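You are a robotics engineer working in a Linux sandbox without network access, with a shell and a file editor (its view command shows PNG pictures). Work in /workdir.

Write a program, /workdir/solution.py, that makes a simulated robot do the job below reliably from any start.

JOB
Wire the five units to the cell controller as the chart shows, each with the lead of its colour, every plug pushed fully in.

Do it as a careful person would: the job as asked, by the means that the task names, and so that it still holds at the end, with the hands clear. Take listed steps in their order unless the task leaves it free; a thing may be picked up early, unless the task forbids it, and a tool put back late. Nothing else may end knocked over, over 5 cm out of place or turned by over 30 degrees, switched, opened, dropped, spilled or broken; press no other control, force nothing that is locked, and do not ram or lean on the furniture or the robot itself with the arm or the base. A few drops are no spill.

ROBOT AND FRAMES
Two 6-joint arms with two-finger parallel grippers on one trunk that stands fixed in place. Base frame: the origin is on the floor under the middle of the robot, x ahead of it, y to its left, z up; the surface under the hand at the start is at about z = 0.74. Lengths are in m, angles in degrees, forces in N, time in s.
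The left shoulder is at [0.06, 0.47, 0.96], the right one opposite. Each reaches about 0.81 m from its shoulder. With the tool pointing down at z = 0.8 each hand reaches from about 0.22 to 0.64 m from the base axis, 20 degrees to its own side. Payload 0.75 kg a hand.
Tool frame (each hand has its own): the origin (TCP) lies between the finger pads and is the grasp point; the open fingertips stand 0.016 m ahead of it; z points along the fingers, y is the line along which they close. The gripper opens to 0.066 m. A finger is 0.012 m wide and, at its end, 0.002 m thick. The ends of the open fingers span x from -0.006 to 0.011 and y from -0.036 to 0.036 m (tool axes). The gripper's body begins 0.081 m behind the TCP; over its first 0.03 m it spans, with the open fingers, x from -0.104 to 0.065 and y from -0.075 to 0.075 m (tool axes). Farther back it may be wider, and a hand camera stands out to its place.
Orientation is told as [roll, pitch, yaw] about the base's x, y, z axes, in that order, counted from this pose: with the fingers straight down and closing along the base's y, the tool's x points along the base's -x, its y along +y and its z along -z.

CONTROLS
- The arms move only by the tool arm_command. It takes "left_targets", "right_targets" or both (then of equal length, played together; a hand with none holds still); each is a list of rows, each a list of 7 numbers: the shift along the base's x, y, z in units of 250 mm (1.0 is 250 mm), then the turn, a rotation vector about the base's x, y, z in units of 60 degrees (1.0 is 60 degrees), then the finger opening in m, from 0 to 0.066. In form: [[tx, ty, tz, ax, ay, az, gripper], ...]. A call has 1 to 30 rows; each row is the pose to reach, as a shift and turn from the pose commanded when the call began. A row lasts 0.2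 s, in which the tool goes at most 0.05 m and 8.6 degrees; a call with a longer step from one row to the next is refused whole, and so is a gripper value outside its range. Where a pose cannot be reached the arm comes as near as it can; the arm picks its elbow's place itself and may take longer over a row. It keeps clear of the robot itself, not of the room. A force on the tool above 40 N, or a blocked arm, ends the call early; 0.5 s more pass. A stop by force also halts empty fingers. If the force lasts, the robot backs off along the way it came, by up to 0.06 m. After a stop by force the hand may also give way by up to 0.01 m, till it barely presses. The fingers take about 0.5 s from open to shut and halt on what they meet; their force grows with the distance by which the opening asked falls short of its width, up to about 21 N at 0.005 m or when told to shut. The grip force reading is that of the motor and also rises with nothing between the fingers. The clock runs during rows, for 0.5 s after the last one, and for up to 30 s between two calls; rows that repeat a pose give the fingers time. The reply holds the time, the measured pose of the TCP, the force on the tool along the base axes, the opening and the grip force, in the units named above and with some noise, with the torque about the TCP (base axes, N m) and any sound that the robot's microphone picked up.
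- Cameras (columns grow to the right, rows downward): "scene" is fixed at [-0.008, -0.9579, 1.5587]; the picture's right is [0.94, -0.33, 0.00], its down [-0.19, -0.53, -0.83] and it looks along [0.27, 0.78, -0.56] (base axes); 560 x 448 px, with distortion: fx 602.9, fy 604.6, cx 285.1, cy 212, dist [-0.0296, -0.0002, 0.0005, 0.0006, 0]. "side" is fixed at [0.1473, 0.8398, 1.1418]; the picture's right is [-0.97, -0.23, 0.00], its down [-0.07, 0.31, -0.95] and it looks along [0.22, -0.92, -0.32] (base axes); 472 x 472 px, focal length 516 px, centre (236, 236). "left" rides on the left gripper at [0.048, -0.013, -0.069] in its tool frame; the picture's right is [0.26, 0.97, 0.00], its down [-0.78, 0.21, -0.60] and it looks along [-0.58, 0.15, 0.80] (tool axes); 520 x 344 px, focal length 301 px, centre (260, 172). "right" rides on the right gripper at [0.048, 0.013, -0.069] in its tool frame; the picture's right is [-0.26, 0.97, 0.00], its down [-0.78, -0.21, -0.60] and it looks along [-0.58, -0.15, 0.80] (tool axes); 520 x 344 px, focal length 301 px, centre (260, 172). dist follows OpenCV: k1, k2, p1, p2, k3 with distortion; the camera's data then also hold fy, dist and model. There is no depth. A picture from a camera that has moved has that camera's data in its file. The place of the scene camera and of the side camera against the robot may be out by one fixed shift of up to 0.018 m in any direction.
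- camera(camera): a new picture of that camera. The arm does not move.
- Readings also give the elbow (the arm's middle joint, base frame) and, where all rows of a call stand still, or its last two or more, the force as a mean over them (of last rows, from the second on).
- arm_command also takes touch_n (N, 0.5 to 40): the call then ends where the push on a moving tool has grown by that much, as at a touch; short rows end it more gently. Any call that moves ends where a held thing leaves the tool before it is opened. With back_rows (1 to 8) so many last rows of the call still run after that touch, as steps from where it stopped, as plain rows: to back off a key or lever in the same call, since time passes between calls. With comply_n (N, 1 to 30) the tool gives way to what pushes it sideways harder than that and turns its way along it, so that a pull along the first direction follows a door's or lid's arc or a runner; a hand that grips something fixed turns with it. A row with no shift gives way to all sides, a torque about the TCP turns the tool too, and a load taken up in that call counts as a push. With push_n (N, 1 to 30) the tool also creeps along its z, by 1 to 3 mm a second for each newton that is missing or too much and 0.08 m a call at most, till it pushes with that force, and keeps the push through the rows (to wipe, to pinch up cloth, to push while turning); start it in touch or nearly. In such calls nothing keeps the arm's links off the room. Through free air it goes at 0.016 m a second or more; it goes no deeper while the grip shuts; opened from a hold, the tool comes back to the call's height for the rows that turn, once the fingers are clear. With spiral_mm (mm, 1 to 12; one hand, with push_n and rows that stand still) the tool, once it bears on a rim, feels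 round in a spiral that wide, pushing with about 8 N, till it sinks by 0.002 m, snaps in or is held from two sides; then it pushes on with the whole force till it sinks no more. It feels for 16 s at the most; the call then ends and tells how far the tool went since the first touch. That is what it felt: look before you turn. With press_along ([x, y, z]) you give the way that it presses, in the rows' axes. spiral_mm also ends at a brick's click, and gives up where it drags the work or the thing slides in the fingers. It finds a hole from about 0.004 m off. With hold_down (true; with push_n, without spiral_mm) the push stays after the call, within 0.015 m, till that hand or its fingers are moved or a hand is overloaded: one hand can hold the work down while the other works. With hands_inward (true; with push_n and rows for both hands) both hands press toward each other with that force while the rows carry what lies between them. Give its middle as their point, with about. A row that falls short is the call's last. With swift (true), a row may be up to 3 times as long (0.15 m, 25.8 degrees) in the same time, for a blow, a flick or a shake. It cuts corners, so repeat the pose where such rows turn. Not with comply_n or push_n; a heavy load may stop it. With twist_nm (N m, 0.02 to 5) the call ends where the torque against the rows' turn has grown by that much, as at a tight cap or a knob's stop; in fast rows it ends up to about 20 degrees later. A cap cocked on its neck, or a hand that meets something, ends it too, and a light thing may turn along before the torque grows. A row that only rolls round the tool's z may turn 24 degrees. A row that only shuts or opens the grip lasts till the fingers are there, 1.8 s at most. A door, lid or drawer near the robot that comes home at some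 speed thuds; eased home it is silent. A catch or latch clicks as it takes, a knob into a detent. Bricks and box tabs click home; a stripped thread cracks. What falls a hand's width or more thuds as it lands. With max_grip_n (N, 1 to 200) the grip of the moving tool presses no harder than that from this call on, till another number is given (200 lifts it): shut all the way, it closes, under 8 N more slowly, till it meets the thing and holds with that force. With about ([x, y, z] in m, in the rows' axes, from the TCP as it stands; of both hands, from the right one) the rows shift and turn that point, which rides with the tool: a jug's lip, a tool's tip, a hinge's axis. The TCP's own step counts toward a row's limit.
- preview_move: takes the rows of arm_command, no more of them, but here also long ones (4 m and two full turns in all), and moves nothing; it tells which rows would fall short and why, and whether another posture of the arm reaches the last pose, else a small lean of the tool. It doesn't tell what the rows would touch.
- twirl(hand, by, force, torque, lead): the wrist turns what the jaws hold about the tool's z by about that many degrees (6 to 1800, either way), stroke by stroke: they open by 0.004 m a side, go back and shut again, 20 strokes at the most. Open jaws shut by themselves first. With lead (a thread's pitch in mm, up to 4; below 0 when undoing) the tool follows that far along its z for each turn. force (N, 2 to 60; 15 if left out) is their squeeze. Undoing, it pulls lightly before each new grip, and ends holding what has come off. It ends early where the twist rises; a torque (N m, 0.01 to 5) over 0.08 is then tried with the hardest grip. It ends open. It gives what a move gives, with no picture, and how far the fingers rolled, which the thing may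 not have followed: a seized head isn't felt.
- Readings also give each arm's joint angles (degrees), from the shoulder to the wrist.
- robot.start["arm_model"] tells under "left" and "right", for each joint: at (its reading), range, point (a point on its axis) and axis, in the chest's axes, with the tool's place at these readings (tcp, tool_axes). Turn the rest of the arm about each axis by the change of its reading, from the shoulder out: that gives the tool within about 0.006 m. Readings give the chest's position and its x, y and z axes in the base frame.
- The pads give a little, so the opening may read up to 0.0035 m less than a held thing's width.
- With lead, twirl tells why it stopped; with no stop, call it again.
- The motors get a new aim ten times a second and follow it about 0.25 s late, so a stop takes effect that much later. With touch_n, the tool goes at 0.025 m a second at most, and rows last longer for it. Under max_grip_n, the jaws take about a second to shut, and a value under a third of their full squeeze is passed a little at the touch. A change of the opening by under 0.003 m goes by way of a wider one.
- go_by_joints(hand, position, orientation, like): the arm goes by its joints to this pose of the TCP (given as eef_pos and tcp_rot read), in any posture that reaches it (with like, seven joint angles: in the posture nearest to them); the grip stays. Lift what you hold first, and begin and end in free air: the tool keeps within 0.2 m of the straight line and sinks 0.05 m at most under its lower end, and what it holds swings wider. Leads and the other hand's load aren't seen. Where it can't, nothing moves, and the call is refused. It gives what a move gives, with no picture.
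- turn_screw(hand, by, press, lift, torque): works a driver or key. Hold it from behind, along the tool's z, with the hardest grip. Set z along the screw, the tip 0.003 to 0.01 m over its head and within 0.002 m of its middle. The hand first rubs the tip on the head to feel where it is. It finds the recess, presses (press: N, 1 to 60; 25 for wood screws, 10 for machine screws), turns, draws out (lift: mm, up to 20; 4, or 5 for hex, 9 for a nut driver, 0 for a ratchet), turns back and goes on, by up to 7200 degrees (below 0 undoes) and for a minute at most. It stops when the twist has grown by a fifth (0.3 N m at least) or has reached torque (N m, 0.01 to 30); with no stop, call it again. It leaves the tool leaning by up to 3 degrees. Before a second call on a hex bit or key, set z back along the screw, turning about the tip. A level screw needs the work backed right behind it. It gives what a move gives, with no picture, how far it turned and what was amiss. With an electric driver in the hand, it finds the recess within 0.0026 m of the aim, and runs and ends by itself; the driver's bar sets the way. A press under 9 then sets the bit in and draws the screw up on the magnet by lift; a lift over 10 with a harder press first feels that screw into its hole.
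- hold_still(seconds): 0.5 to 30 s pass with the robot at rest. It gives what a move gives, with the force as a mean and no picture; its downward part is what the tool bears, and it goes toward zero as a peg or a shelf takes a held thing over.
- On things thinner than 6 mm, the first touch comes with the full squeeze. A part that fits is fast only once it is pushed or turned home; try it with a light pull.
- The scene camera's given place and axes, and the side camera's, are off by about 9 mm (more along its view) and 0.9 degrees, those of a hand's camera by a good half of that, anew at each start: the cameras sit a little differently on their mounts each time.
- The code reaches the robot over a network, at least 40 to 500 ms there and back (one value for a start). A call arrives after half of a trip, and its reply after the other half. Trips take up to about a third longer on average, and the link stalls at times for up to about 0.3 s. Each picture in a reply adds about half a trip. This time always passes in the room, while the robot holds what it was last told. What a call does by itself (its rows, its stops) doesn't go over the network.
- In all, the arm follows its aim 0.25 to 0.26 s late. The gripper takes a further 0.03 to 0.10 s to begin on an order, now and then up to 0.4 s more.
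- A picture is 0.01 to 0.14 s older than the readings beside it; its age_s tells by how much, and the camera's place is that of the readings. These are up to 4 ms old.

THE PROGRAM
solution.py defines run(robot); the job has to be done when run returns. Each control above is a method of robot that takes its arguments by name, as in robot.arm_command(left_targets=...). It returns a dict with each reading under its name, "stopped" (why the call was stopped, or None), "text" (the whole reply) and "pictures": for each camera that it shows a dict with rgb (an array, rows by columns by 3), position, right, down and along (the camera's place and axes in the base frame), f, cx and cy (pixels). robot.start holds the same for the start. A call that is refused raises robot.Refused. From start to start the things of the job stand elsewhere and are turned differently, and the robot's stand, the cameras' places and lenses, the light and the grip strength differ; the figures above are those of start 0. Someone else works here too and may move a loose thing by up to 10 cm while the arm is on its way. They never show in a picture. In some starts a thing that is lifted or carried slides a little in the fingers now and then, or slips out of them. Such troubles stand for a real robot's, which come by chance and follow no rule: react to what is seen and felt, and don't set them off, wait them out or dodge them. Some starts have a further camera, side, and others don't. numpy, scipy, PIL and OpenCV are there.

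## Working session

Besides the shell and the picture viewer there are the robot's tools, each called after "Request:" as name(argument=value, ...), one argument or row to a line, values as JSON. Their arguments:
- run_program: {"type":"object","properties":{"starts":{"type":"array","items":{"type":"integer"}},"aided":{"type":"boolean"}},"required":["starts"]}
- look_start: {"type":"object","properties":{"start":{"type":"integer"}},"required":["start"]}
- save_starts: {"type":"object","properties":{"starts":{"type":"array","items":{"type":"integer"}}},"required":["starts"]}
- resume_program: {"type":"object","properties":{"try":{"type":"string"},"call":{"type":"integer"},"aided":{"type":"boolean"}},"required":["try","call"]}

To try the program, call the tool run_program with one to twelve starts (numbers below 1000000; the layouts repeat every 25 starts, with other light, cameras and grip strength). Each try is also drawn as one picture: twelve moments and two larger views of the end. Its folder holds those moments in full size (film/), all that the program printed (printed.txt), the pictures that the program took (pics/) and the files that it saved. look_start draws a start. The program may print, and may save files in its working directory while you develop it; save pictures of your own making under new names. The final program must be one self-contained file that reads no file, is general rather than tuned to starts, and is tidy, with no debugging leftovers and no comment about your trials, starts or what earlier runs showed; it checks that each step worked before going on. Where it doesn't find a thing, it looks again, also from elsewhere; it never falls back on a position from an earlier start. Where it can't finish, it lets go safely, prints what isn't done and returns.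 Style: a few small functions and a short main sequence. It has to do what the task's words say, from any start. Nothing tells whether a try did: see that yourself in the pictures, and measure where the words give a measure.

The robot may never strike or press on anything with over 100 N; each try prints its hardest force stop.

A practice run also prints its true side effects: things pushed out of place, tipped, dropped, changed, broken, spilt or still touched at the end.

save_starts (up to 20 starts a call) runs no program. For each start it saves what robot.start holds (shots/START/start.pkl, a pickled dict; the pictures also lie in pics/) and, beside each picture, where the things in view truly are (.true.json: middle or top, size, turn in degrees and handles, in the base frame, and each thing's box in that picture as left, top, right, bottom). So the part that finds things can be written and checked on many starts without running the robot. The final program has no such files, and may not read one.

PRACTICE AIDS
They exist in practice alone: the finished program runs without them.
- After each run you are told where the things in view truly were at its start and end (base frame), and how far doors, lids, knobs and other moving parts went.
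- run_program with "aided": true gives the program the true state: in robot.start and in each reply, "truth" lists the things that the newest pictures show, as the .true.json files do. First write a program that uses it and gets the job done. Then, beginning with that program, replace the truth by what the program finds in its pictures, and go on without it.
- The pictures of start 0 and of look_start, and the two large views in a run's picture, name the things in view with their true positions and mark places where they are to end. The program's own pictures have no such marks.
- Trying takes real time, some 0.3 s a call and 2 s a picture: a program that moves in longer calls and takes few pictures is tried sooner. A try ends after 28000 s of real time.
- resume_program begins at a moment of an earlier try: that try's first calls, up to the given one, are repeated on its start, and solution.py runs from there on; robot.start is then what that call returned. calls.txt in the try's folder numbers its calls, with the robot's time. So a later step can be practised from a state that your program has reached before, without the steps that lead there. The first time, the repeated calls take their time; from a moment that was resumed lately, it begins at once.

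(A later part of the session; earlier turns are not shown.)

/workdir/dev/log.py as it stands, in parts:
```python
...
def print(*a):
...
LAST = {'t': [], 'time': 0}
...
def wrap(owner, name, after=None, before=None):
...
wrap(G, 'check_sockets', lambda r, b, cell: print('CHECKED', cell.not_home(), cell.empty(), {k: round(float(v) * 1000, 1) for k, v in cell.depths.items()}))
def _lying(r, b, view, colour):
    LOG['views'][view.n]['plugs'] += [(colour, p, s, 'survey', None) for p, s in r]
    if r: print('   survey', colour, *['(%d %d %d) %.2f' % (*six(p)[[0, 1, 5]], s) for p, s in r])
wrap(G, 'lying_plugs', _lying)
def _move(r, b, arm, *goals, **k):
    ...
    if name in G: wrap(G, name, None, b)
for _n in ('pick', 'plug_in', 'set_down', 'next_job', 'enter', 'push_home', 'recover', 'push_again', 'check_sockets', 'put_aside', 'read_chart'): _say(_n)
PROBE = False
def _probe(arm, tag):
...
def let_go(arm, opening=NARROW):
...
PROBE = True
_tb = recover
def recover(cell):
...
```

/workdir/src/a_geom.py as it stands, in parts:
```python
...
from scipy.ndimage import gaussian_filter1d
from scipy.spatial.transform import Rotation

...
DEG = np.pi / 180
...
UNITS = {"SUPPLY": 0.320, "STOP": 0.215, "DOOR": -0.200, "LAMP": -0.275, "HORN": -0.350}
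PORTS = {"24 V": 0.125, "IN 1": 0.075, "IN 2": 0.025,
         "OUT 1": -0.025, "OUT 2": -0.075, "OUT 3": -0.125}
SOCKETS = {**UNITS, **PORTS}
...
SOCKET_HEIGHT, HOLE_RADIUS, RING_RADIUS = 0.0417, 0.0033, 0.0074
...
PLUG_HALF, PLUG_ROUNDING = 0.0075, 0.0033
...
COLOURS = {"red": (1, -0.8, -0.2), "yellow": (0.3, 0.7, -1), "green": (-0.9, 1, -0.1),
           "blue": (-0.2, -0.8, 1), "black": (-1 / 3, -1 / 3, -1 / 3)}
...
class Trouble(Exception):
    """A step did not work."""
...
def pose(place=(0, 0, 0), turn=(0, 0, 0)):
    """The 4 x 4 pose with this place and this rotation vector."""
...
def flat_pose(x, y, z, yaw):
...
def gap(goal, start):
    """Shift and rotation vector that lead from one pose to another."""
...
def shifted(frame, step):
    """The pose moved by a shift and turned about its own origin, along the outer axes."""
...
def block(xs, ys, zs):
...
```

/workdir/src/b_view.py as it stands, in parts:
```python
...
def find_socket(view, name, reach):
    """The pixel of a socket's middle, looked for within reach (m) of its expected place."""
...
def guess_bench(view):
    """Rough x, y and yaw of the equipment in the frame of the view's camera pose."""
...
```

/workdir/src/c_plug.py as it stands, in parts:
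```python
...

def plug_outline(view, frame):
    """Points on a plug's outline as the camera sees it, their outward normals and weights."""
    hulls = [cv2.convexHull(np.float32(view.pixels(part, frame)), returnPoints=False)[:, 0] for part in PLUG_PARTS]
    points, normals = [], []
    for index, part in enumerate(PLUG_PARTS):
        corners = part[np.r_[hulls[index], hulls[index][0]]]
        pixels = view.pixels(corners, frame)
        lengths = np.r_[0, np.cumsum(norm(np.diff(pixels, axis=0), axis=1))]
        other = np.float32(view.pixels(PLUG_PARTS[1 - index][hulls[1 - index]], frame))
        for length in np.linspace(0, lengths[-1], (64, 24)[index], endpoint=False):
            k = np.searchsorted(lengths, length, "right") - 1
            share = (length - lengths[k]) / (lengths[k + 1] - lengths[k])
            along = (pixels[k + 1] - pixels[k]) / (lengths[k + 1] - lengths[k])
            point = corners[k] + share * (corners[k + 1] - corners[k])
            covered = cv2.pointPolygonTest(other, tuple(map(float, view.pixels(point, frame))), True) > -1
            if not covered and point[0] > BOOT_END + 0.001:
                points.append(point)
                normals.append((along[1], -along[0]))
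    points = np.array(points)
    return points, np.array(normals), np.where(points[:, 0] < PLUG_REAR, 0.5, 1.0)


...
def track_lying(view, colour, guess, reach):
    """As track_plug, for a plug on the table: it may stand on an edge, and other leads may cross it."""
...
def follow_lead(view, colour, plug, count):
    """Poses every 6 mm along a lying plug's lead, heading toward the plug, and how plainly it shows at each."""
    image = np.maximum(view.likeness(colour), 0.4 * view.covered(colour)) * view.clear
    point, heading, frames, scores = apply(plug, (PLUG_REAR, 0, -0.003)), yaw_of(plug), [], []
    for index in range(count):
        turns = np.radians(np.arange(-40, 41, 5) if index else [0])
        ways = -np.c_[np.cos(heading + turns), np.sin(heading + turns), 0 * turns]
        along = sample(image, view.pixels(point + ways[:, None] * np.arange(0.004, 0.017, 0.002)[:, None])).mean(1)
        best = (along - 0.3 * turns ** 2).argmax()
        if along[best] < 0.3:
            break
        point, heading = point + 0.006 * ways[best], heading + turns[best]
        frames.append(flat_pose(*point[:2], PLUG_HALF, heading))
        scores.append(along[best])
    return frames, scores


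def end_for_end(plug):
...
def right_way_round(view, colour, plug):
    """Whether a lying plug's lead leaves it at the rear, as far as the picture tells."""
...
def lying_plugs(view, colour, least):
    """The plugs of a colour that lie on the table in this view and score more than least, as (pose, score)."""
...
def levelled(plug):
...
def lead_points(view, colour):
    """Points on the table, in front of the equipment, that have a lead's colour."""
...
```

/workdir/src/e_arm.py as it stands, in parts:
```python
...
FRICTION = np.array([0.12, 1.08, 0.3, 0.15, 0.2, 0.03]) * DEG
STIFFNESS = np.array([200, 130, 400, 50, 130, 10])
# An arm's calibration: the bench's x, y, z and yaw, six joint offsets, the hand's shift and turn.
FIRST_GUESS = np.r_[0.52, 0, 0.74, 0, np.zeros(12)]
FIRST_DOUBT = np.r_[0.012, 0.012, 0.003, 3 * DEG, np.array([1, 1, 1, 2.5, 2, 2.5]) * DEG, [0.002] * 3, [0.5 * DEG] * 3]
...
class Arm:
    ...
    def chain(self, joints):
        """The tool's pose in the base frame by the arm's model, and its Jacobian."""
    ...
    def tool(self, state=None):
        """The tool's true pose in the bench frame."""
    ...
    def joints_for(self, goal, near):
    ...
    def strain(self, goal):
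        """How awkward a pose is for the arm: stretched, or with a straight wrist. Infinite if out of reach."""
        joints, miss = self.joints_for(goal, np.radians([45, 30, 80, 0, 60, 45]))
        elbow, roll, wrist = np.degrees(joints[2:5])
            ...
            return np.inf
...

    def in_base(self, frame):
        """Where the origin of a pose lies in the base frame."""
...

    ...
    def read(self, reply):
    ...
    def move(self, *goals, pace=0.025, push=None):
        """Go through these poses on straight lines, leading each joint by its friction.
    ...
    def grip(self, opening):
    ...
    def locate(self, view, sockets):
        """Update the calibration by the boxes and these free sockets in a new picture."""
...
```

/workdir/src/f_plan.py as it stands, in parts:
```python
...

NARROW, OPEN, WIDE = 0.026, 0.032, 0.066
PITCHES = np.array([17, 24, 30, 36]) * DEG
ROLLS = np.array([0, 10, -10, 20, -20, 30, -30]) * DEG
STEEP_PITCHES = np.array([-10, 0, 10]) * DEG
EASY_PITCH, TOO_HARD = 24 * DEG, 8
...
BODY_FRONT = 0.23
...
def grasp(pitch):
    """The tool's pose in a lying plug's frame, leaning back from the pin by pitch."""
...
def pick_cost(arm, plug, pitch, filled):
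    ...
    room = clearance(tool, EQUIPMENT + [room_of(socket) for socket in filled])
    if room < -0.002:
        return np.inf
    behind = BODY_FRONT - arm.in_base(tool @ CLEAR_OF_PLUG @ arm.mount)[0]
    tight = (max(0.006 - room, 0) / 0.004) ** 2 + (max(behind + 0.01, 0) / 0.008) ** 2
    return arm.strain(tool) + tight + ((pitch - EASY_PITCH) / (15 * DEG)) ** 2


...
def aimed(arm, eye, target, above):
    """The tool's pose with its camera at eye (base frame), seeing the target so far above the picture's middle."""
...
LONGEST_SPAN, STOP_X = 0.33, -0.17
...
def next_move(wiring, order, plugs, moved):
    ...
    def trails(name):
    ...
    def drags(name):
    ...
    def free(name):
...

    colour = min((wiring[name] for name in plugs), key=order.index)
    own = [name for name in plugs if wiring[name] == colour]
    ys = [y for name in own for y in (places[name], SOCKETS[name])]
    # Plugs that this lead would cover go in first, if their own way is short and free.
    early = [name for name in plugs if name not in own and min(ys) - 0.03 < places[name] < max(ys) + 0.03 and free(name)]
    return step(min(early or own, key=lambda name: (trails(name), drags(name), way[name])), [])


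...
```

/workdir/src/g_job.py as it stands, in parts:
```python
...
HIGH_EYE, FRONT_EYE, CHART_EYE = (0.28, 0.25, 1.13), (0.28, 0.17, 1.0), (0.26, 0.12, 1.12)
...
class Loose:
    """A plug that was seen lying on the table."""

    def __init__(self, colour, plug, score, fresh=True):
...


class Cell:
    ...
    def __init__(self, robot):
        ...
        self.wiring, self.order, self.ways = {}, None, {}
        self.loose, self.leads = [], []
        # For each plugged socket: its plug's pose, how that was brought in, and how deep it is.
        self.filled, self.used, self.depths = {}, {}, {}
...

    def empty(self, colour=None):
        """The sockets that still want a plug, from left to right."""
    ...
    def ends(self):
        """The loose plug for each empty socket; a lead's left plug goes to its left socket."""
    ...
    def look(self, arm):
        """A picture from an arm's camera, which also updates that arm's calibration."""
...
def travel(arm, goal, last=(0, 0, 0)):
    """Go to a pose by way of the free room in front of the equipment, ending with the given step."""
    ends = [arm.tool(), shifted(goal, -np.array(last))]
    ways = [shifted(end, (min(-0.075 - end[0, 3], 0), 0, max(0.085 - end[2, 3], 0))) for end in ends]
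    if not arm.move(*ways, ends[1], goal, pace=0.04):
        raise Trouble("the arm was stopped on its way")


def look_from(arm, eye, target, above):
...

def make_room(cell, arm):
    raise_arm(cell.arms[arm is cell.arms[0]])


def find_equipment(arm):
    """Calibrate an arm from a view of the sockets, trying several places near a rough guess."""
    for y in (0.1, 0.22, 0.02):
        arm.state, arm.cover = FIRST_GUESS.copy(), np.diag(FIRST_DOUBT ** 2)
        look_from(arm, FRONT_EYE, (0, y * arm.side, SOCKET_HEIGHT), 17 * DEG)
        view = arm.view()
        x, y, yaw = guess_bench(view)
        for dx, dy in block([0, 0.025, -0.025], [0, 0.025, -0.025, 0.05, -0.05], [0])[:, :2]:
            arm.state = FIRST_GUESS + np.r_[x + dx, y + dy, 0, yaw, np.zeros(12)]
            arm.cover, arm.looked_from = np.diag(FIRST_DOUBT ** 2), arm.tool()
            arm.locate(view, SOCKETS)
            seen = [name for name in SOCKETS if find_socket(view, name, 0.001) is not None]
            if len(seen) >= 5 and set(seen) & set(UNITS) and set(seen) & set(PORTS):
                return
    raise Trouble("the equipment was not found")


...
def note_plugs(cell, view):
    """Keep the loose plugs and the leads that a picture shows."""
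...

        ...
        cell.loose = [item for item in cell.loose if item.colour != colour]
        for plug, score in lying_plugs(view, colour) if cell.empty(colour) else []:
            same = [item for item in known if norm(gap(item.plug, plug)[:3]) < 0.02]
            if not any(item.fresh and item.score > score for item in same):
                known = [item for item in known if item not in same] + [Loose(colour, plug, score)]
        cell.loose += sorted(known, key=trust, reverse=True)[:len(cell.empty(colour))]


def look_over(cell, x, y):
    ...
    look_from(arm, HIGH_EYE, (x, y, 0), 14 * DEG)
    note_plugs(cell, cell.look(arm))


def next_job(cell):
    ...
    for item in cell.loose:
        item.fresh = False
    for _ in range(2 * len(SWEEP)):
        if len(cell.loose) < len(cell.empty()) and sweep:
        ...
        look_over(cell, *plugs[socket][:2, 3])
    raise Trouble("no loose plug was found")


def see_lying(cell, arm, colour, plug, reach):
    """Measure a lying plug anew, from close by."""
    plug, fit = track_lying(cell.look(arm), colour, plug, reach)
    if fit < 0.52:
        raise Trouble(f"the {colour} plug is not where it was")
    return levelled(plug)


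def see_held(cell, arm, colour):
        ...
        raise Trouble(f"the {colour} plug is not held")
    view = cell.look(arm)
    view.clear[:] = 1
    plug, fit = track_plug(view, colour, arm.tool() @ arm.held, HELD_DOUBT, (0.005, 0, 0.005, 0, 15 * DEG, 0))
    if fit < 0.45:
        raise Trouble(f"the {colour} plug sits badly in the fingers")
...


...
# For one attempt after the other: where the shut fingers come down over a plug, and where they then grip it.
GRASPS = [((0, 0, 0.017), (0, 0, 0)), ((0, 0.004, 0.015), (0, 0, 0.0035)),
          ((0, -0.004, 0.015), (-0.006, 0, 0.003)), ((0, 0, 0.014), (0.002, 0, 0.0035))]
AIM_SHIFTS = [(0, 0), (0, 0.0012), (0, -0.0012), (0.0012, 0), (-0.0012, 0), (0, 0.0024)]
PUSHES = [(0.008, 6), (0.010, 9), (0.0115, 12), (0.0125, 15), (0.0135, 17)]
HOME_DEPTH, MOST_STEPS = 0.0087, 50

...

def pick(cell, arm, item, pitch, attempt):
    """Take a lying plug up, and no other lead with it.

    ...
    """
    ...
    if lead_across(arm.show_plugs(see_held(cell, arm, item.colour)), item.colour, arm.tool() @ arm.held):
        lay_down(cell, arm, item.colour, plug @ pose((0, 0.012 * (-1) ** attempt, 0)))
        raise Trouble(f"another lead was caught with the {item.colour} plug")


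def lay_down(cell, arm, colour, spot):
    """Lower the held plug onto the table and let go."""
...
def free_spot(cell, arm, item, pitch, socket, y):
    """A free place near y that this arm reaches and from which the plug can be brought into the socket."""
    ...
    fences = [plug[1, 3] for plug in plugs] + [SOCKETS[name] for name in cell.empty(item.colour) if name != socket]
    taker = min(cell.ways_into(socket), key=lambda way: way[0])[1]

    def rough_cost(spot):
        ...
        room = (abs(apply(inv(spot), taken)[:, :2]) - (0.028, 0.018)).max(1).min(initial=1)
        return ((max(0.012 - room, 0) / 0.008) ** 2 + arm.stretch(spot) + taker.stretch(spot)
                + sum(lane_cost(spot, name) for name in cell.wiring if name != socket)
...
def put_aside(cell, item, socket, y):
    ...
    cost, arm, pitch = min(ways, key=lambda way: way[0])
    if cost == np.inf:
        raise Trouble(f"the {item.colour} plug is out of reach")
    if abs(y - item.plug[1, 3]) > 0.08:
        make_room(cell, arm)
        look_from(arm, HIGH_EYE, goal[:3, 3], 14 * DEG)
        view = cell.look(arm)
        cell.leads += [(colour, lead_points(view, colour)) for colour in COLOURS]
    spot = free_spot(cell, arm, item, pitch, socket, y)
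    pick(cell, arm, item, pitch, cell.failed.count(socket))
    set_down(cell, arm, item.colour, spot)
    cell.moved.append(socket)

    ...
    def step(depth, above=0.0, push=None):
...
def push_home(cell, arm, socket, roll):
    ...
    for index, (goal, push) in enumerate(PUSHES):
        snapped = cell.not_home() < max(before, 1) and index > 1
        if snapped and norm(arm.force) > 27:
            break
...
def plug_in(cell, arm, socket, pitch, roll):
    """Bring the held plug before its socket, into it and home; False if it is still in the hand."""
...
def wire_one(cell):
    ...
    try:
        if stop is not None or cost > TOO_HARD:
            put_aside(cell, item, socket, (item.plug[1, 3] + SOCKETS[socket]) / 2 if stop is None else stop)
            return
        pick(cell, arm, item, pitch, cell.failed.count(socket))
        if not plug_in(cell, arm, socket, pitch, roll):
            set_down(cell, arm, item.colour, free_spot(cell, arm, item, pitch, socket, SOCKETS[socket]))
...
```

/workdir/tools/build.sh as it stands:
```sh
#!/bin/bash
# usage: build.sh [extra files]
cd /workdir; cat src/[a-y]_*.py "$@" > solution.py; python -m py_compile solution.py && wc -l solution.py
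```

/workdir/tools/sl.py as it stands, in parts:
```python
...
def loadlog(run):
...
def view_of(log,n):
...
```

```bash
cd /workdir; python - <<'E'
def edit(p,*pairs):
    s=open(p).read()
    for a,b in pairs:
        assert s.count(a)==1,(p,a,s.count(a))
        s=s.replace(a,b)
    open(p,'w').write(s)
edit('src/a_geom.py',("from scipy.spatial.transform import Rotation","from scipy.spatial import KDTree\nfrom scipy.spatial.transform import Rotation"))
edit('src/c_plug.py',("plugs\n\n\ndef plug_outline","plugs\n\ndef plug_outline"),
("        if along[best] < 0.3:\n","        if along[best] < 0.3 or point[0] > -0.012:\n"))
edit('src/e_arm.py',
("STIFFNESS = np.array","EASY_JOINTS = np.radians([45, 30, 80, 0, 60, 45])\nSTIFFNESS = np.array"),
("self.joints_for(goal, np.radians([45, 30, 80, 0, 60, 45]))","self.joints_for(goal, EASY_JOINTS)"),
('''    def in_base(self, frame):''','''    def way_round(self, start, end):
        """For a long turn of the wrist, a pose halfway that keeps it within its range; else none."""
        joints = self.joints_for(end, EASY_JOINTS)[0]
        if abs(joints - self.joints)[-1] < 120 * DEG:
            return []
        middle = inv(flat_pose(*self.state[:4])) @ self.chain((joints + self.joints) / 2)[0]
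        middle[:3, 3] = (start[:3, 3] + end[:3, 3]) / 2
        return [middle]

    def in_base(self, frame):'''))
edit('src/f_plan.py',
("STEEP_PITCHES = np.array([-10, 0, 10]) * DEG","STEEP_PITCHES = np.array([-22, -10, 0, 10]) * DEG"),
("    if room < -0.002:","    if room < 0.003:"),
("(max(0.006 - room, 0) / 0.004) ** 2 + (max(behind","(max(0.007 - room, 0) / 0.003) ** 2 + (max(behind"),
('''    colour = min((wiring[name] for name in plugs), key=order.index)
    own = [name for name in plugs if wiring[name] == colour]
    ys = [y for name in own for y in (places[name], SOCKETS[name])]
    # Plugs that this lead would cover go in first, if their own way is short and free.
    early = [name for name in plugs if name not in own and min(ys) - 0.03 < places[name] < max(ys) + 0.03 and free(name)]
    return step(min(early or own, key=lambda name: (trails(name), drags(name), way[name])), [])
''','''    def rank(name):
        return trails(name), drags(name), way[name]

    colour = min((wiring[name] for name in plugs), key=order.index)
    own = sorted((name for name in plugs if wiring[name] == colour), key=rank)
    if trails(own[0]) or drags(own[0]):
        return step(own[0], [])
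    # Plugs that this lead would cover go in first, if their own way is short and free.
    ys = [y for name in own for y in (places[name], SOCKETS[name])]
    early = [name for name in plugs if name not in own and min(ys) - 0.03 < places[name] < max(ys) + 0.03]
    return step(min(filter(free, early), key=rank, default=own[0]), [])
'''))
edit('src/g_job.py',
('''    """A plug that was seen lying on the table."""
''','''    """A plug that was seen lying on the table; only a close look gives it the full score of 1."""
'''),
('''        self.loose, self.leads = [], []
''','''        self.loose, self.leads, self.drawn_out = [], [], set()
        # How well a sighting has to score, and the places where a close look found no plug.
        self.least_score, self.mistaken = 0.45, []
'''),
('''    ways = [shifted(end, (min(-0.075 - end[0, 3], 0), 0, max(0.085 - end[2, 3], 0))) for end in ends]
    if not arm.move(*ways, ends[1], goal, pace=0.04):
''','''    start, end = (shifted(end, (min(-0.075 - end[0, 3], 0), 0, max(0.085 - end[2, 3], 0))) for end in ends)
    if not arm.move(start, *arm.way_round(start, end), end, ends[1], goal, pace=0.04):
'''),
('''def find_equipment(arm):
    """Calibrate an arm from a view of the sockets, trying several places near a rough guess."""
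    for y in (0.1, 0.22, 0.02):
        arm.state, arm.cover = FIRST_GUESS.copy(), np.diag(FIRST_DOUBT ** 2)
        look_from(arm, FRONT_EYE, (0, y * arm.side, SOCKET_HEIGHT), 17 * DEG)
        view = arm.view()
        x, y, yaw = guess_bench(view)
        for dx, dy in block([0, 0.025, -0.025], [0, 0.025, -0.025, 0.05, -0.05], [0])[:, :2]:
            arm.state = FIRST_GUESS + np.r_[x + dx, y + dy, 0, yaw, np.zeros(12)]
            arm.cover, arm.looked_from = np.diag(FIRST_DOUBT ** 2), arm.tool()
            arm.locate(view, SOCKETS)
            seen = [name for name in SOCKETS if find_socket(view, name, 0.001) is not None]
            if len(seen) >= 5 and set(seen) & set(UNITS) and set(seen) & set(PORTS):
                return
    raise Trouble("the equipment was not found")
''','''def sockets_agree(view, count):
    """Whether so many sockets, of both the units and the controller, show just where they are expected."""
    seen = {name for name in SOCKETS if find_socket(view, name, 0.001) is not None}
    return len(seen) >= count and seen & set(UNITS) and seen & set(PORTS)


def first_fit(arm, y):
    """Calibrate an arm afresh from a view of the sockets near y; True if it worked."""
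    arm.state, arm.cover = FIRST_GUESS.copy(), np.diag(FIRST_DOUBT ** 2)
    look_from(arm, FRONT_EYE, (0, y, SOCKET_HEIGHT), 17 * DEG)
    view = arm.view()
    x, y, yaw = guess_bench(view)
    for dx, dy in block([0, 0.025, -0.025], [0, 0.025, -0.025, 0.05, -0.05], [0])[:, :2]:
        arm.state = FIRST_GUESS + np.r_[x + dx, y + dy, 0, yaw, np.zeros(12)]
        arm.cover, arm.looked_from = np.diag(FIRST_DOUBT ** 2), arm.tool()
        arm.locate(view, SOCKETS)
        if sockets_agree(view, 5):
            return True
    return False


def find_equipment(arm):
    """Calibrate an arm from near by, and go on in short steps up to its high place."""
    for y in (0.1, 0.22, 0.02, 0.16):
        if first_fit(arm, y * arm.side):
            for share in (1 / 4, 1 / 3, 1 / 2, 1):
                high = aimed(arm, HIGH_EYE, np.array([-0.03, 0.2 * arm.side, 0]), 14 * DEG)
                arm.move(shifted(arm.tool(), share * gap(high, arm.tool())))
                view = arm.view()
                arm.locate(view, SOCKETS)
            if sockets_agree(view, 3):
                return
    raise Trouble("the equipment was not found")
'''),
('''        for plug, score in lying_plugs(view, colour) if cell.empty(colour) else []:
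            same = [item for item in known if norm(gap(item.plug, plug)[:3]) < 0.02]
            if not any(item.fresh and item.score > score for item in same):
''','''        for plug, score in lying_plugs(view, colour, cell.least_score) if cell.empty(colour) else []:
            score -= 0.12 * sum(norm(gap(other, plug)[:3]) < 0.015 for other in cell.mistaken)
            same = [item for item in known if norm(gap(item.plug, plug)[:3]) < 0.02]
            if score > cell.least_score and not any(item.fresh and item.score > score for item in same):
'''),
('''    note_plugs(cell, cell.look(arm))
''','''    view = cell.look(arm)
    note_plugs(cell, view)
    return view
'''),
("        item.fresh = False\n","        item.fresh = item.score == 1\n"),
('''    raise Trouble("no loose plug was found")
''','''    cell.least_score = max(cell.least_score - 0.05, 0.3)
    raise Trouble("no loose plug was found")
'''),
('''def see_lying(cell, arm, colour, plug, reach):
    """Measure a lying plug anew, from close by."""
    plug, fit = track_lying(cell.look(arm), colour, plug, reach)
    if fit < 0.52:
        raise Trouble(f"the {colour} plug is not where it was")
    return levelled(plug)
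''','''def see_lying(cell, view, colour, guess, reach):
    """Measure a lying plug anew, from close by; its lead may hold it a little off the table."""
    plug, fit = track_lying(view, colour, guess, reach)
    if fit < 0.52:
        cell.mistaken.append(guess)
        raise Trouble(f"the {colour} plug is not where it was")
    return shifted(levelled(plug), (0, 0, max(plug[2, 3] - PLUG_HALF - 0.001, 0)))
'''),
('''GRASPS = [((0, 0, 0.017), (0, 0, 0)), ((0, 0.004, 0.015), (0, 0, 0.0035)),
          ((0, -0.004, 0.015), (-0.006, 0, 0.003)), ((0, 0, 0.014), (0.002, 0, 0.0035))]
''','''GRASPS = [((0, 0, 0.017), (0, 0, 0)), ((0, 0.004, 0.016), (0, 0, 0.0035)), ((0, 0, 0.024), (0, 0, 0)),
          ((0, -0.004, 0.015), (-0.006, 0, 0.003)), ((0, 0, 0.014), (0.002, 0, 0.0035))]
'''),
("HOME_DEPTH, MOST_STEPS = 0.0087, 50","HOME_DEPTH, TAUT_SPAN, MOST_STEPS = 0.0087, 0.40, 60"),
('''def pick(cell, arm, item, pitch, attempt):''','''def approach(cell, arm, item, pitch):
    """Bring the open hand over a lying plug, and measure the plug from there."""
    make_room(cell, arm)
    cell.loose.remove(item)
    arm.opening = OPEN
    travel(arm, item.plug @ grasp(pitch) @ pose((0.012, 0, -0.055)), (0, 0, -0.015))
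    view = cell.look(arm)
    plug = see_lying(cell, view, item.colour, item.plug, 0.012)
    if not right_way_round(view, item.colour, plug):
        cell.loose.append(Loose(item.colour, levelled(end_for_end(plug)), 1))
        raise Trouble(f"the {item.colour} plug lies the other way round")
    return plug


def pick(cell, arm, item, pitch, attempt):'''),
('''    make_room(cell, arm)
    cell.loose.remove(item)
    arm.opening = OPEN
    travel(arm, item.plug @ grasp(pitch) @ pose((0.012, 0, -0.055)), (0, 0, -0.015))
    plug = see_lying(cell, arm, item.colour, item.plug, 0.012)
    arm.grip(0.001)
    arm.move(plug @ pose(over) @ grasp(pitch), pace=0.01)
    arm.grip(OPEN)
    plug = see_lying(cell, arm, item.colour, plug, 0.006)
''','''    plug = approach(cell, arm, item, pitch)
    arm.grip(0.001)
    arm.move(plug @ pose(over) @ pose((0, 0, plug[2, 3] - PLUG_HALF)) @ grasp(pitch), pace=0.01)
    arm.grip(OPEN)
    plug = see_lying(cell, cell.look(arm), item.colour, plug, 0.006)
'''),
("lay_down(cell, arm, item.colour, plug @ pose(","lay_down(cell, arm, item.colour, levelled(plug) @ pose("),
('''def lay_down(cell''','''def draw_out(cell, arm, colour, y):
    """Before a loose lead is first carried over others toward y, lift it till nearly taut.

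    That draws it from under any lead that lies on it, which it would otherwise wrap and drag along.
    """
    start = (arm.tool() @ arm.held)[1, 3]
    mates = [item.plug for item in cell.loose if item.colour == colour]
    others = [item.plug[1, 3] for item in cell.loose if item.colour != colour] + [SOCKETS[name] for name in cell.filled]
    due = min((cell.wiring[name] for name in cell.empty()), key=cell.order.index) == colour
    if due and mates and colour not in cell.drawn_out and any(min(start, y) < at < max(start, y) for at in others):
        cell.drawn_out.add(colour)
        for at in start + arm.side * np.arange(0, 0.3, 0.03):
            height = np.sqrt(max(TAUT_SPAN ** 2 - norm(mates[0][:2, 3] - (STOP_X, at)) ** 2, 0.01))
            top = flat_pose(STOP_X, at, height, 0) @ inv(arm.held)
            if arm.strain(top) < TOO_HARD:
                travel(arm, top)
                return


def pull_back(cell, item):
    """Draw a plug that can't be gripped back over the table by its lead, which also turns its pin ahead."""
    view = look_over(cell, *item.plug[:2, 3])
    others = np.vstack([lead_points(view, colour) for colour in COLOURS if colour != item.colour])
    ways = [(np.inf, None, None)]
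    for index, spot in enumerate(follow_lead(view, item.colour, item.plug, 26)[0][5:]):
        crowd = (max(0.02 - norm(others[:, :2] - spot[:2, 3], axis=1).min(initial=1), 0) / 0.005) ** 2
        ways += [(pick_cost(arm, spot, 0, cell.filled) + crowd + index / 5, arm, spot) for arm in cell.arms]
    cost, arm, spot = min(ways, key=lambda way: way[0])
    if cost > 3 * TOO_HARD:
        raise Trouble(f"the {item.colour} lead is out of reach")
    back = np.clip(arm.in_base(spot)[0] - BODY_FRONT - 0.06, 0, 0.14)
    goal = flat_pose(spot[0, 3] - back, spot[1, 3] - 0.05 * spot[1, 0], PLUG_HALF, 0)
    make_room(cell, arm)
    arm.opening = PINCH
    travel(arm, shifted(spot @ grasp(0), (0, 0, 0.012)), (0, 0, -0.03))
    arm.move(shifted(spot @ grasp(0), (0, 0, -0.0035)), pace=0.004)
    arm.grip(0.0)
    start, end = (shifted(at @ grasp(0), (0, 0, 0.012)) for at in (spot, goal))
    arm.move(start, *arm.way_round(start, end), end, goal @ grasp(0), pace=0.012)
    let_go(arm, PINCH)


def lay_down(cell'''),
('''    taker = min(''','''    leads = KDTree(taken[:, :2])
    taker = min('''),
('''        return ((max(0.012 - room, 0) / 0.008) ** 2 + arm''','''        crosses = leads.query(np.linspace(item.plug[:2, 3], (x, to), 30))[0].min() < 0.004
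        return ((max(0.012 - room, 0) / 0.008) ** 2 + 3 * crosses + arm'''),
('''    if cost == np.inf:
        raise Trouble(f"the {item.colour} plug is out of reach")
    if abs(y - item.plug[1, 3]) > 0.08:
        make_room(cell, arm)
        look_from(arm, HIGH_EYE, goal[:3, 3], 14 * DEG)
        view = cell.look(arm)
        cell.leads += [(colour, lead_points(view, colour)) for colour in COLOURS]
    spot = free_spot(cell, arm, item, pitch, socket, y)
    pick(cell, arm, item, pitch, cell.failed.count(socket))
''','''    if cost == np.inf:
        pull_back(cell, item)
        raise Trouble(f"the {item.colour} plug was out of reach")
    make_room(cell, arm)
    look_from(arm, HIGH_EYE, goal[:3, 3], 14 * DEG)
    view = cell.look(arm)
    cell.leads += [(colour, lead_points(view, colour)) for colour in COLOURS]
    spot = free_spot(cell, arm, item, pitch, socket, y)
    pick(cell, arm, item, pitch, cell.failed.count(socket))
    draw_out(cell, arm, item.colour, y)
'''),
("and index > 1\n","and index > 0\n"),
('''    try:
        if stop is not None or cost > TOO_HARD:''','''    try:
        if cell.failed.count(socket) % 4 == 3:
            pull_back(cell, item)
            raise Trouble(f"the {item.colour} plug had to be moved by its lead")
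        if stop is not None or cost > TOO_HARD:'''),
('''        if not plug_in(cell''','''        draw_out(cell, arm, item.colour, SOCKETS[socket])
        if not plug_in(cell'''),
)
edit('src/f_plan.py',("NARROW, OPEN, WIDE = 0.026","PINCH, NARROW, OPEN, WIDE = 0.02, 0.026"))
s=open('dev/log.py').read()
a=s.index('PROBE = False'); b=s.index('_tb = recover')
s=s[:a]+s[b:]
s=s.replace("def _lying(r, b, view, colour):","def _lying(r, b, view, colour, least):\n    LAST['quiet'] = False").replace("wrap(G, 'lying_plugs', _lying)","wrap(G, 'lying_plugs', _lying, lambda *a: LAST.update(quiet=True))")
s=s.replace("'put_aside', 'read_chart')","'put_aside', 'read_chart', 'pull_back', 'draw_out', 'first_fit')")
open('dev/log.py','w').write(s)
E
tools/build.sh dev/log.py; python tools/p1.py | cut -c1-150
cat > /tmp/z.py <<'E'
exec(open('tools/sl.py').read().split("if __name__")[0])
for run in sorted(glob.glob('runs/01[56]_*')):
    log=loadlog(run); out=[]
    for arm in ('left','right'):
        for e in [e for e in log['views'] if e['arm']==arm and any(p[3]=='survey' for p in e['plugs'])][:1]:
            v,_=view_of(log,e['n']); out.append([n[:2]+n[-1] for n in SOCKETS if find_socket(v,n,.001) is not None])
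    print(run[5:],*[' '.join(o)+' |' for o in out])
E
python /tmp/z.py
```

```text
1611 solution.py
0 YGKBR 0.2s 13 Y1(-98>84) R2 K2(-40>-40) K1 Y2 Y1 G2 G1 K2 B2(262>15) B1 B2 R1
1 YGKBR 0.2s 12 Y1(-59>84) R2 K1 Y2 Y1 G2 G1 K2 B2(308>15) R1 B1 B2
2 YGKBR 0.2s 14 Y1(-141>84) R2 K2(-12>-84) K1 Y2 R1(200>200) Y1 G1 G2 K2 B2(252>15) B1 B2 R1
3 YGKBR 0.1s 13 R2 R1(193>193) Y1 K2(-35>-35) K1 Y2 G1 G2 K2 B2(285>15) R1 B1 B2
4 YGKBR 0.1s 13 Y1(-125>84) K1 R2 Y2 B2(225>225) Y1 G1 G2 K2 B2(225>15) B1 B2 R1
5 YGKBR 0.1s 12 Y1(-90>84) K1 Y2 Y1 G1 G2 K2 B2(294>15) R1 R2 B1 B2
6 YGKBR 0.2s 12 R2 Y1 K2(-47>-47) K1 Y2 G1 G2 K2 B2(255>15) B1 B2 R1
7 YGKBR 0.2s 13 Y1(-153>84) R2 K2(-31>-31) K1 Y2 Y1 G2 G1 K2 B2(257>15) B1 B2 R1
8 YGKBR 0.2s 13 Y1(-52>84) R2 K2(3>-84) K1 Y2 Y1 G2 G1 K2 B2(242>15) B1 B2 R1
9 YGKBR 0.1s 12 Y1(-103>84) K1 Y2 Y1 G1 G2 K2 B2(266>15) R2 B1 B2 R1
10 YGKBR 0.2s 13 Y1(-156>84) R2 K2(-35>-35) K1 G1 Y2 Y1 G2 K2 B2(267>15) R1 B1 B2
11 YGKBR 0.2s 13 Y1(-127>84) R2 K2(-21>-84) K1 Y2 Y1 G2 G1 K2 B2(258>15) B1 B2 R1
12 RYGKB 0.2s 14 R2 B2(326>326) R1 Y1(-144>84) K2(-45>-45) K1 Y2 Y1 G1 G2 K2 B2(326>15) B1 B2
13 YGKBR 0.1s 12 Y1(-106>84) R2 K1 Y2 Y1 G1 G2 K2 B2(250>15) B1 B2 R1
14 YGKBR 0.1s 12 Y1(-132>84) K1 Y2 Y1 G1 G2 K2 B2(281>15) R2 R1 B1 B2
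15 KGBRY 0.2s 13 K2(35>-84) G2 K1 K2 Y1(-89>84) Y2 G1 B2(248>15) R2 B1 B2 R1 Y1
16 YGKBR 0.2s 13 Y1(-101>84) R2 K2(-26>-26) K1 Y2 Y1 G2 G1 K2 B2(239>15) B1 B2 R1
17 YGKBR 0.2s 14 Y1(-89>84) R2 K2(-42>-42) K1 Y2 R1(212>212) Y1 G2 G1 K2 B2(305>15) R1 B1 B2
18 YGKBR 0.2s 15 Y1(-62>84) R1(157>157) R2 K2(-30>-30) K1 Y2 B2(247>247) Y1 G1 G2 K2 B2(247>15) B1 B2 R1
19 YGKBR 0.2s 13 Y1(-135>84) R2 K1 Y2 R1(193>193) Y1 G1 G2 K2 B2(245>15) B1 B2 R1
20 YGKBR 0.2s 13 Y1(-117>84) R2 K1 Y2 R1(173>173) Y1 G1 G2 K2 B2(247>15) B1 B2 R1
21 YGKBR 0.2s 15 Y1(-97>84) K2(-20>-84) K1 R2(27>27) Y2 Y1 G2 G1 K2 B2(261>15) R1(94>185) R2 B1 B2 R1
22 YGKBR 0.1s 14 Y1(-83>84) R2 K2(-4>-84) K1 Y2 R1(175>175) Y1 G1 G2 K2 B2(262>15) R1 B1 B2
23 KYGBR 0.2s 14 K2(77>-84) K1 G1(-239>-239) G2 K2 Y1(-116>84) R2 Y2 Y1 G1 B2(247>15) B1 B2 R1
24 YGKBR 0.1s 13 Y1(-110>84) R2 K2(-60>-60) K1 Y2 Y1 G2 G1 K2 B2(246>15) B1 B2 R1
015_start0 SUY STP 24V IN1 IN2 OU1 | DOR LAP |
015_start15 SUY STP 24V IN1 IN2 | DOR LAP OU1 OU2 OU3 |
015_start5 SUY STP 24V IN1 | DOR LAP OU1 OU2 OU3 |
015_start6 SUY STP 24V IN1 | DOR LAP OU2 OU3 |
016_start101 STP 24V IN1 IN2 | DOR LAP OU3 |
016_start102 SUY STP 24V IN1 | DOR LAP OU2 OU3 |
016_start103 SUY STP 24V IN1 IN2 | DOR LAP OU2 OU3 |
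016_start108 IN1 | DOR LAP OU2 OU3 |
016_start110 SUY STP 24V IN1 | DOR LAP OU2 OU3 |
016_start111 STP 24V IN1 IN2 | DOR LAP OU2 OU3 |
016_start112 24V | DOR LAP OU1 OU2 OU3 |
016_start117 STP 24V IN1 | DOR LAP OU1 OU2 OU3 |
```

```bash
cd /workdir; cat > tools/ed.py <<'E'
def edit(p,*pairs):
    s=open(p).read()
    for a,b in pairs:
        assert s.count(a)==1,(p,a,s.count(a))
        s=s.replace(a,b)
    open(p,'w').write(s)
E
python - <<'E'
exec(open('tools/ed.py').read())
edit('src/f_plan.py',('''    if trails(own[0]) or drags(own[0]):
        return step(own[0], [])
    # Plugs that this lead would cover go in first, if their own way is short and free.
    ys = [y for name in own for y in (places[name], SOCKETS[name])]
    early = [name for name in plugs if name not in own and min(ys) - 0.03 < places[name] < max(ys) + 0.03]
    return step(min(filter(free, early), key=rank, default=own[0]), [])
''','''    # Plugs that this lead would cover go in first, if their own way is short and free ...
    ys = [y for name in own for y in (places[name], SOCKETS[name])]
    early = [name for name in plugs if name not in own and min(ys) - 0.03 < places[name] < max(ys) + 0.03]
    early = sorted(filter(free, early), key=rank)
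    # ... but after its move to a stop that none of them has to pass.
    socket, y = step(own[0], [])
    if socket in own and y is not None and all((places[name] - y) * (SOCKETS[name] - y) > 0 for name in early):
        return socket, y
    return step(early[0], []) if early else (socket, y)
'''))
edit('src/g_job.py',("def sockets_agree(view, count):","def sockets_agree(view, count, reach):"),("if find_socket(view, name, 0.001) is not None}","if find_socket(view, name, reach) is not None}"),("sockets_agree(view, 5)","sockets_agree(view, 5, 0.001)"),("sockets_agree(view, 3)","sockets_agree(view, 3, 0.002)"))
E
tools/build.sh dev/log.py; python tools/p1.py | cut -c1-150 | sed -n '1p;4,7p;10p;13p;15,16p;19p;22p;24p'
```

```text
1614 solution.py
0 YGKBR 0.4s 13 Y1(-98>84) R2 K2(-40>-40) K1 Y2 Y1 G2 G1 K2 B2(262>15) B1 B2 R1
3 YGKBR 0.2s 13 R2 R1(193>193) Y1 K2(-35>-35) K1 Y2 G1 G2 K2 B2(285>15) R1 B1 B2
4 YGKBR 0.2s 13 Y1(-125>84) K1 R2 Y2 B2(225>225) Y1 G1 G2 K2 B2(225>15) B1 B2 R1
5 YGKBR 0.2s 13 K1 R1(148>148) R2 Y1(-90>84) Y2 Y1 G1 G2 K2 B2(294>15) R1 B1 B2
6 YGKBR 0.2s 12 R2 Y1 K2(-47>-47) K1 Y2 G1 G2 K2 B2(255>15) B1 B2 R1
9 YGKBR 0.2s 12 K1 R2 Y1(-103>84) Y2 Y1 G1 G2 K2 B2(266>15) B1 B2 R1
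12 RYGKB 0.2s 14 R2 B2(326>326) R1 Y1(-144>84) K2(-45>-45) K1 Y2 Y1 G1 G2 K2 B2(326>15) B1 B2
14 YGKBR 0.2s 12 K1 R2 Y1(-132>84) Y2 Y1 G1 G2 K2 B2(281>15) R1 B1 B2
15 YGKBR 0.2s 15 K2(35>-84) K1 Y1(-89>84) R2 Y2 R1(211>211) B2(248>248) Y1 G2 G1 K2 B2(248>15) B1 B2 R1
18 YGKBR 0.2s 15 Y1(-62>84) R1(157>157) R2 K2(-30>-30) K1 Y2 B2(247>247) Y1 G1 G2 K2 B2(247>15) B1 B2 R1
21 YGKBR 0.3s 14 K2(-20>-84) K1 R1(94>185) R2 Y1(-97>84) Y2 Y1 G2 G1 K2 B2(261>15) B1 B2 R1
23 YGKBR 0.3s 13 K2(77>-84) K1 Y1(-116>84) R2 Y2 Y1 G1 G2 K2 B2(247>15) B1 B2 R1
```

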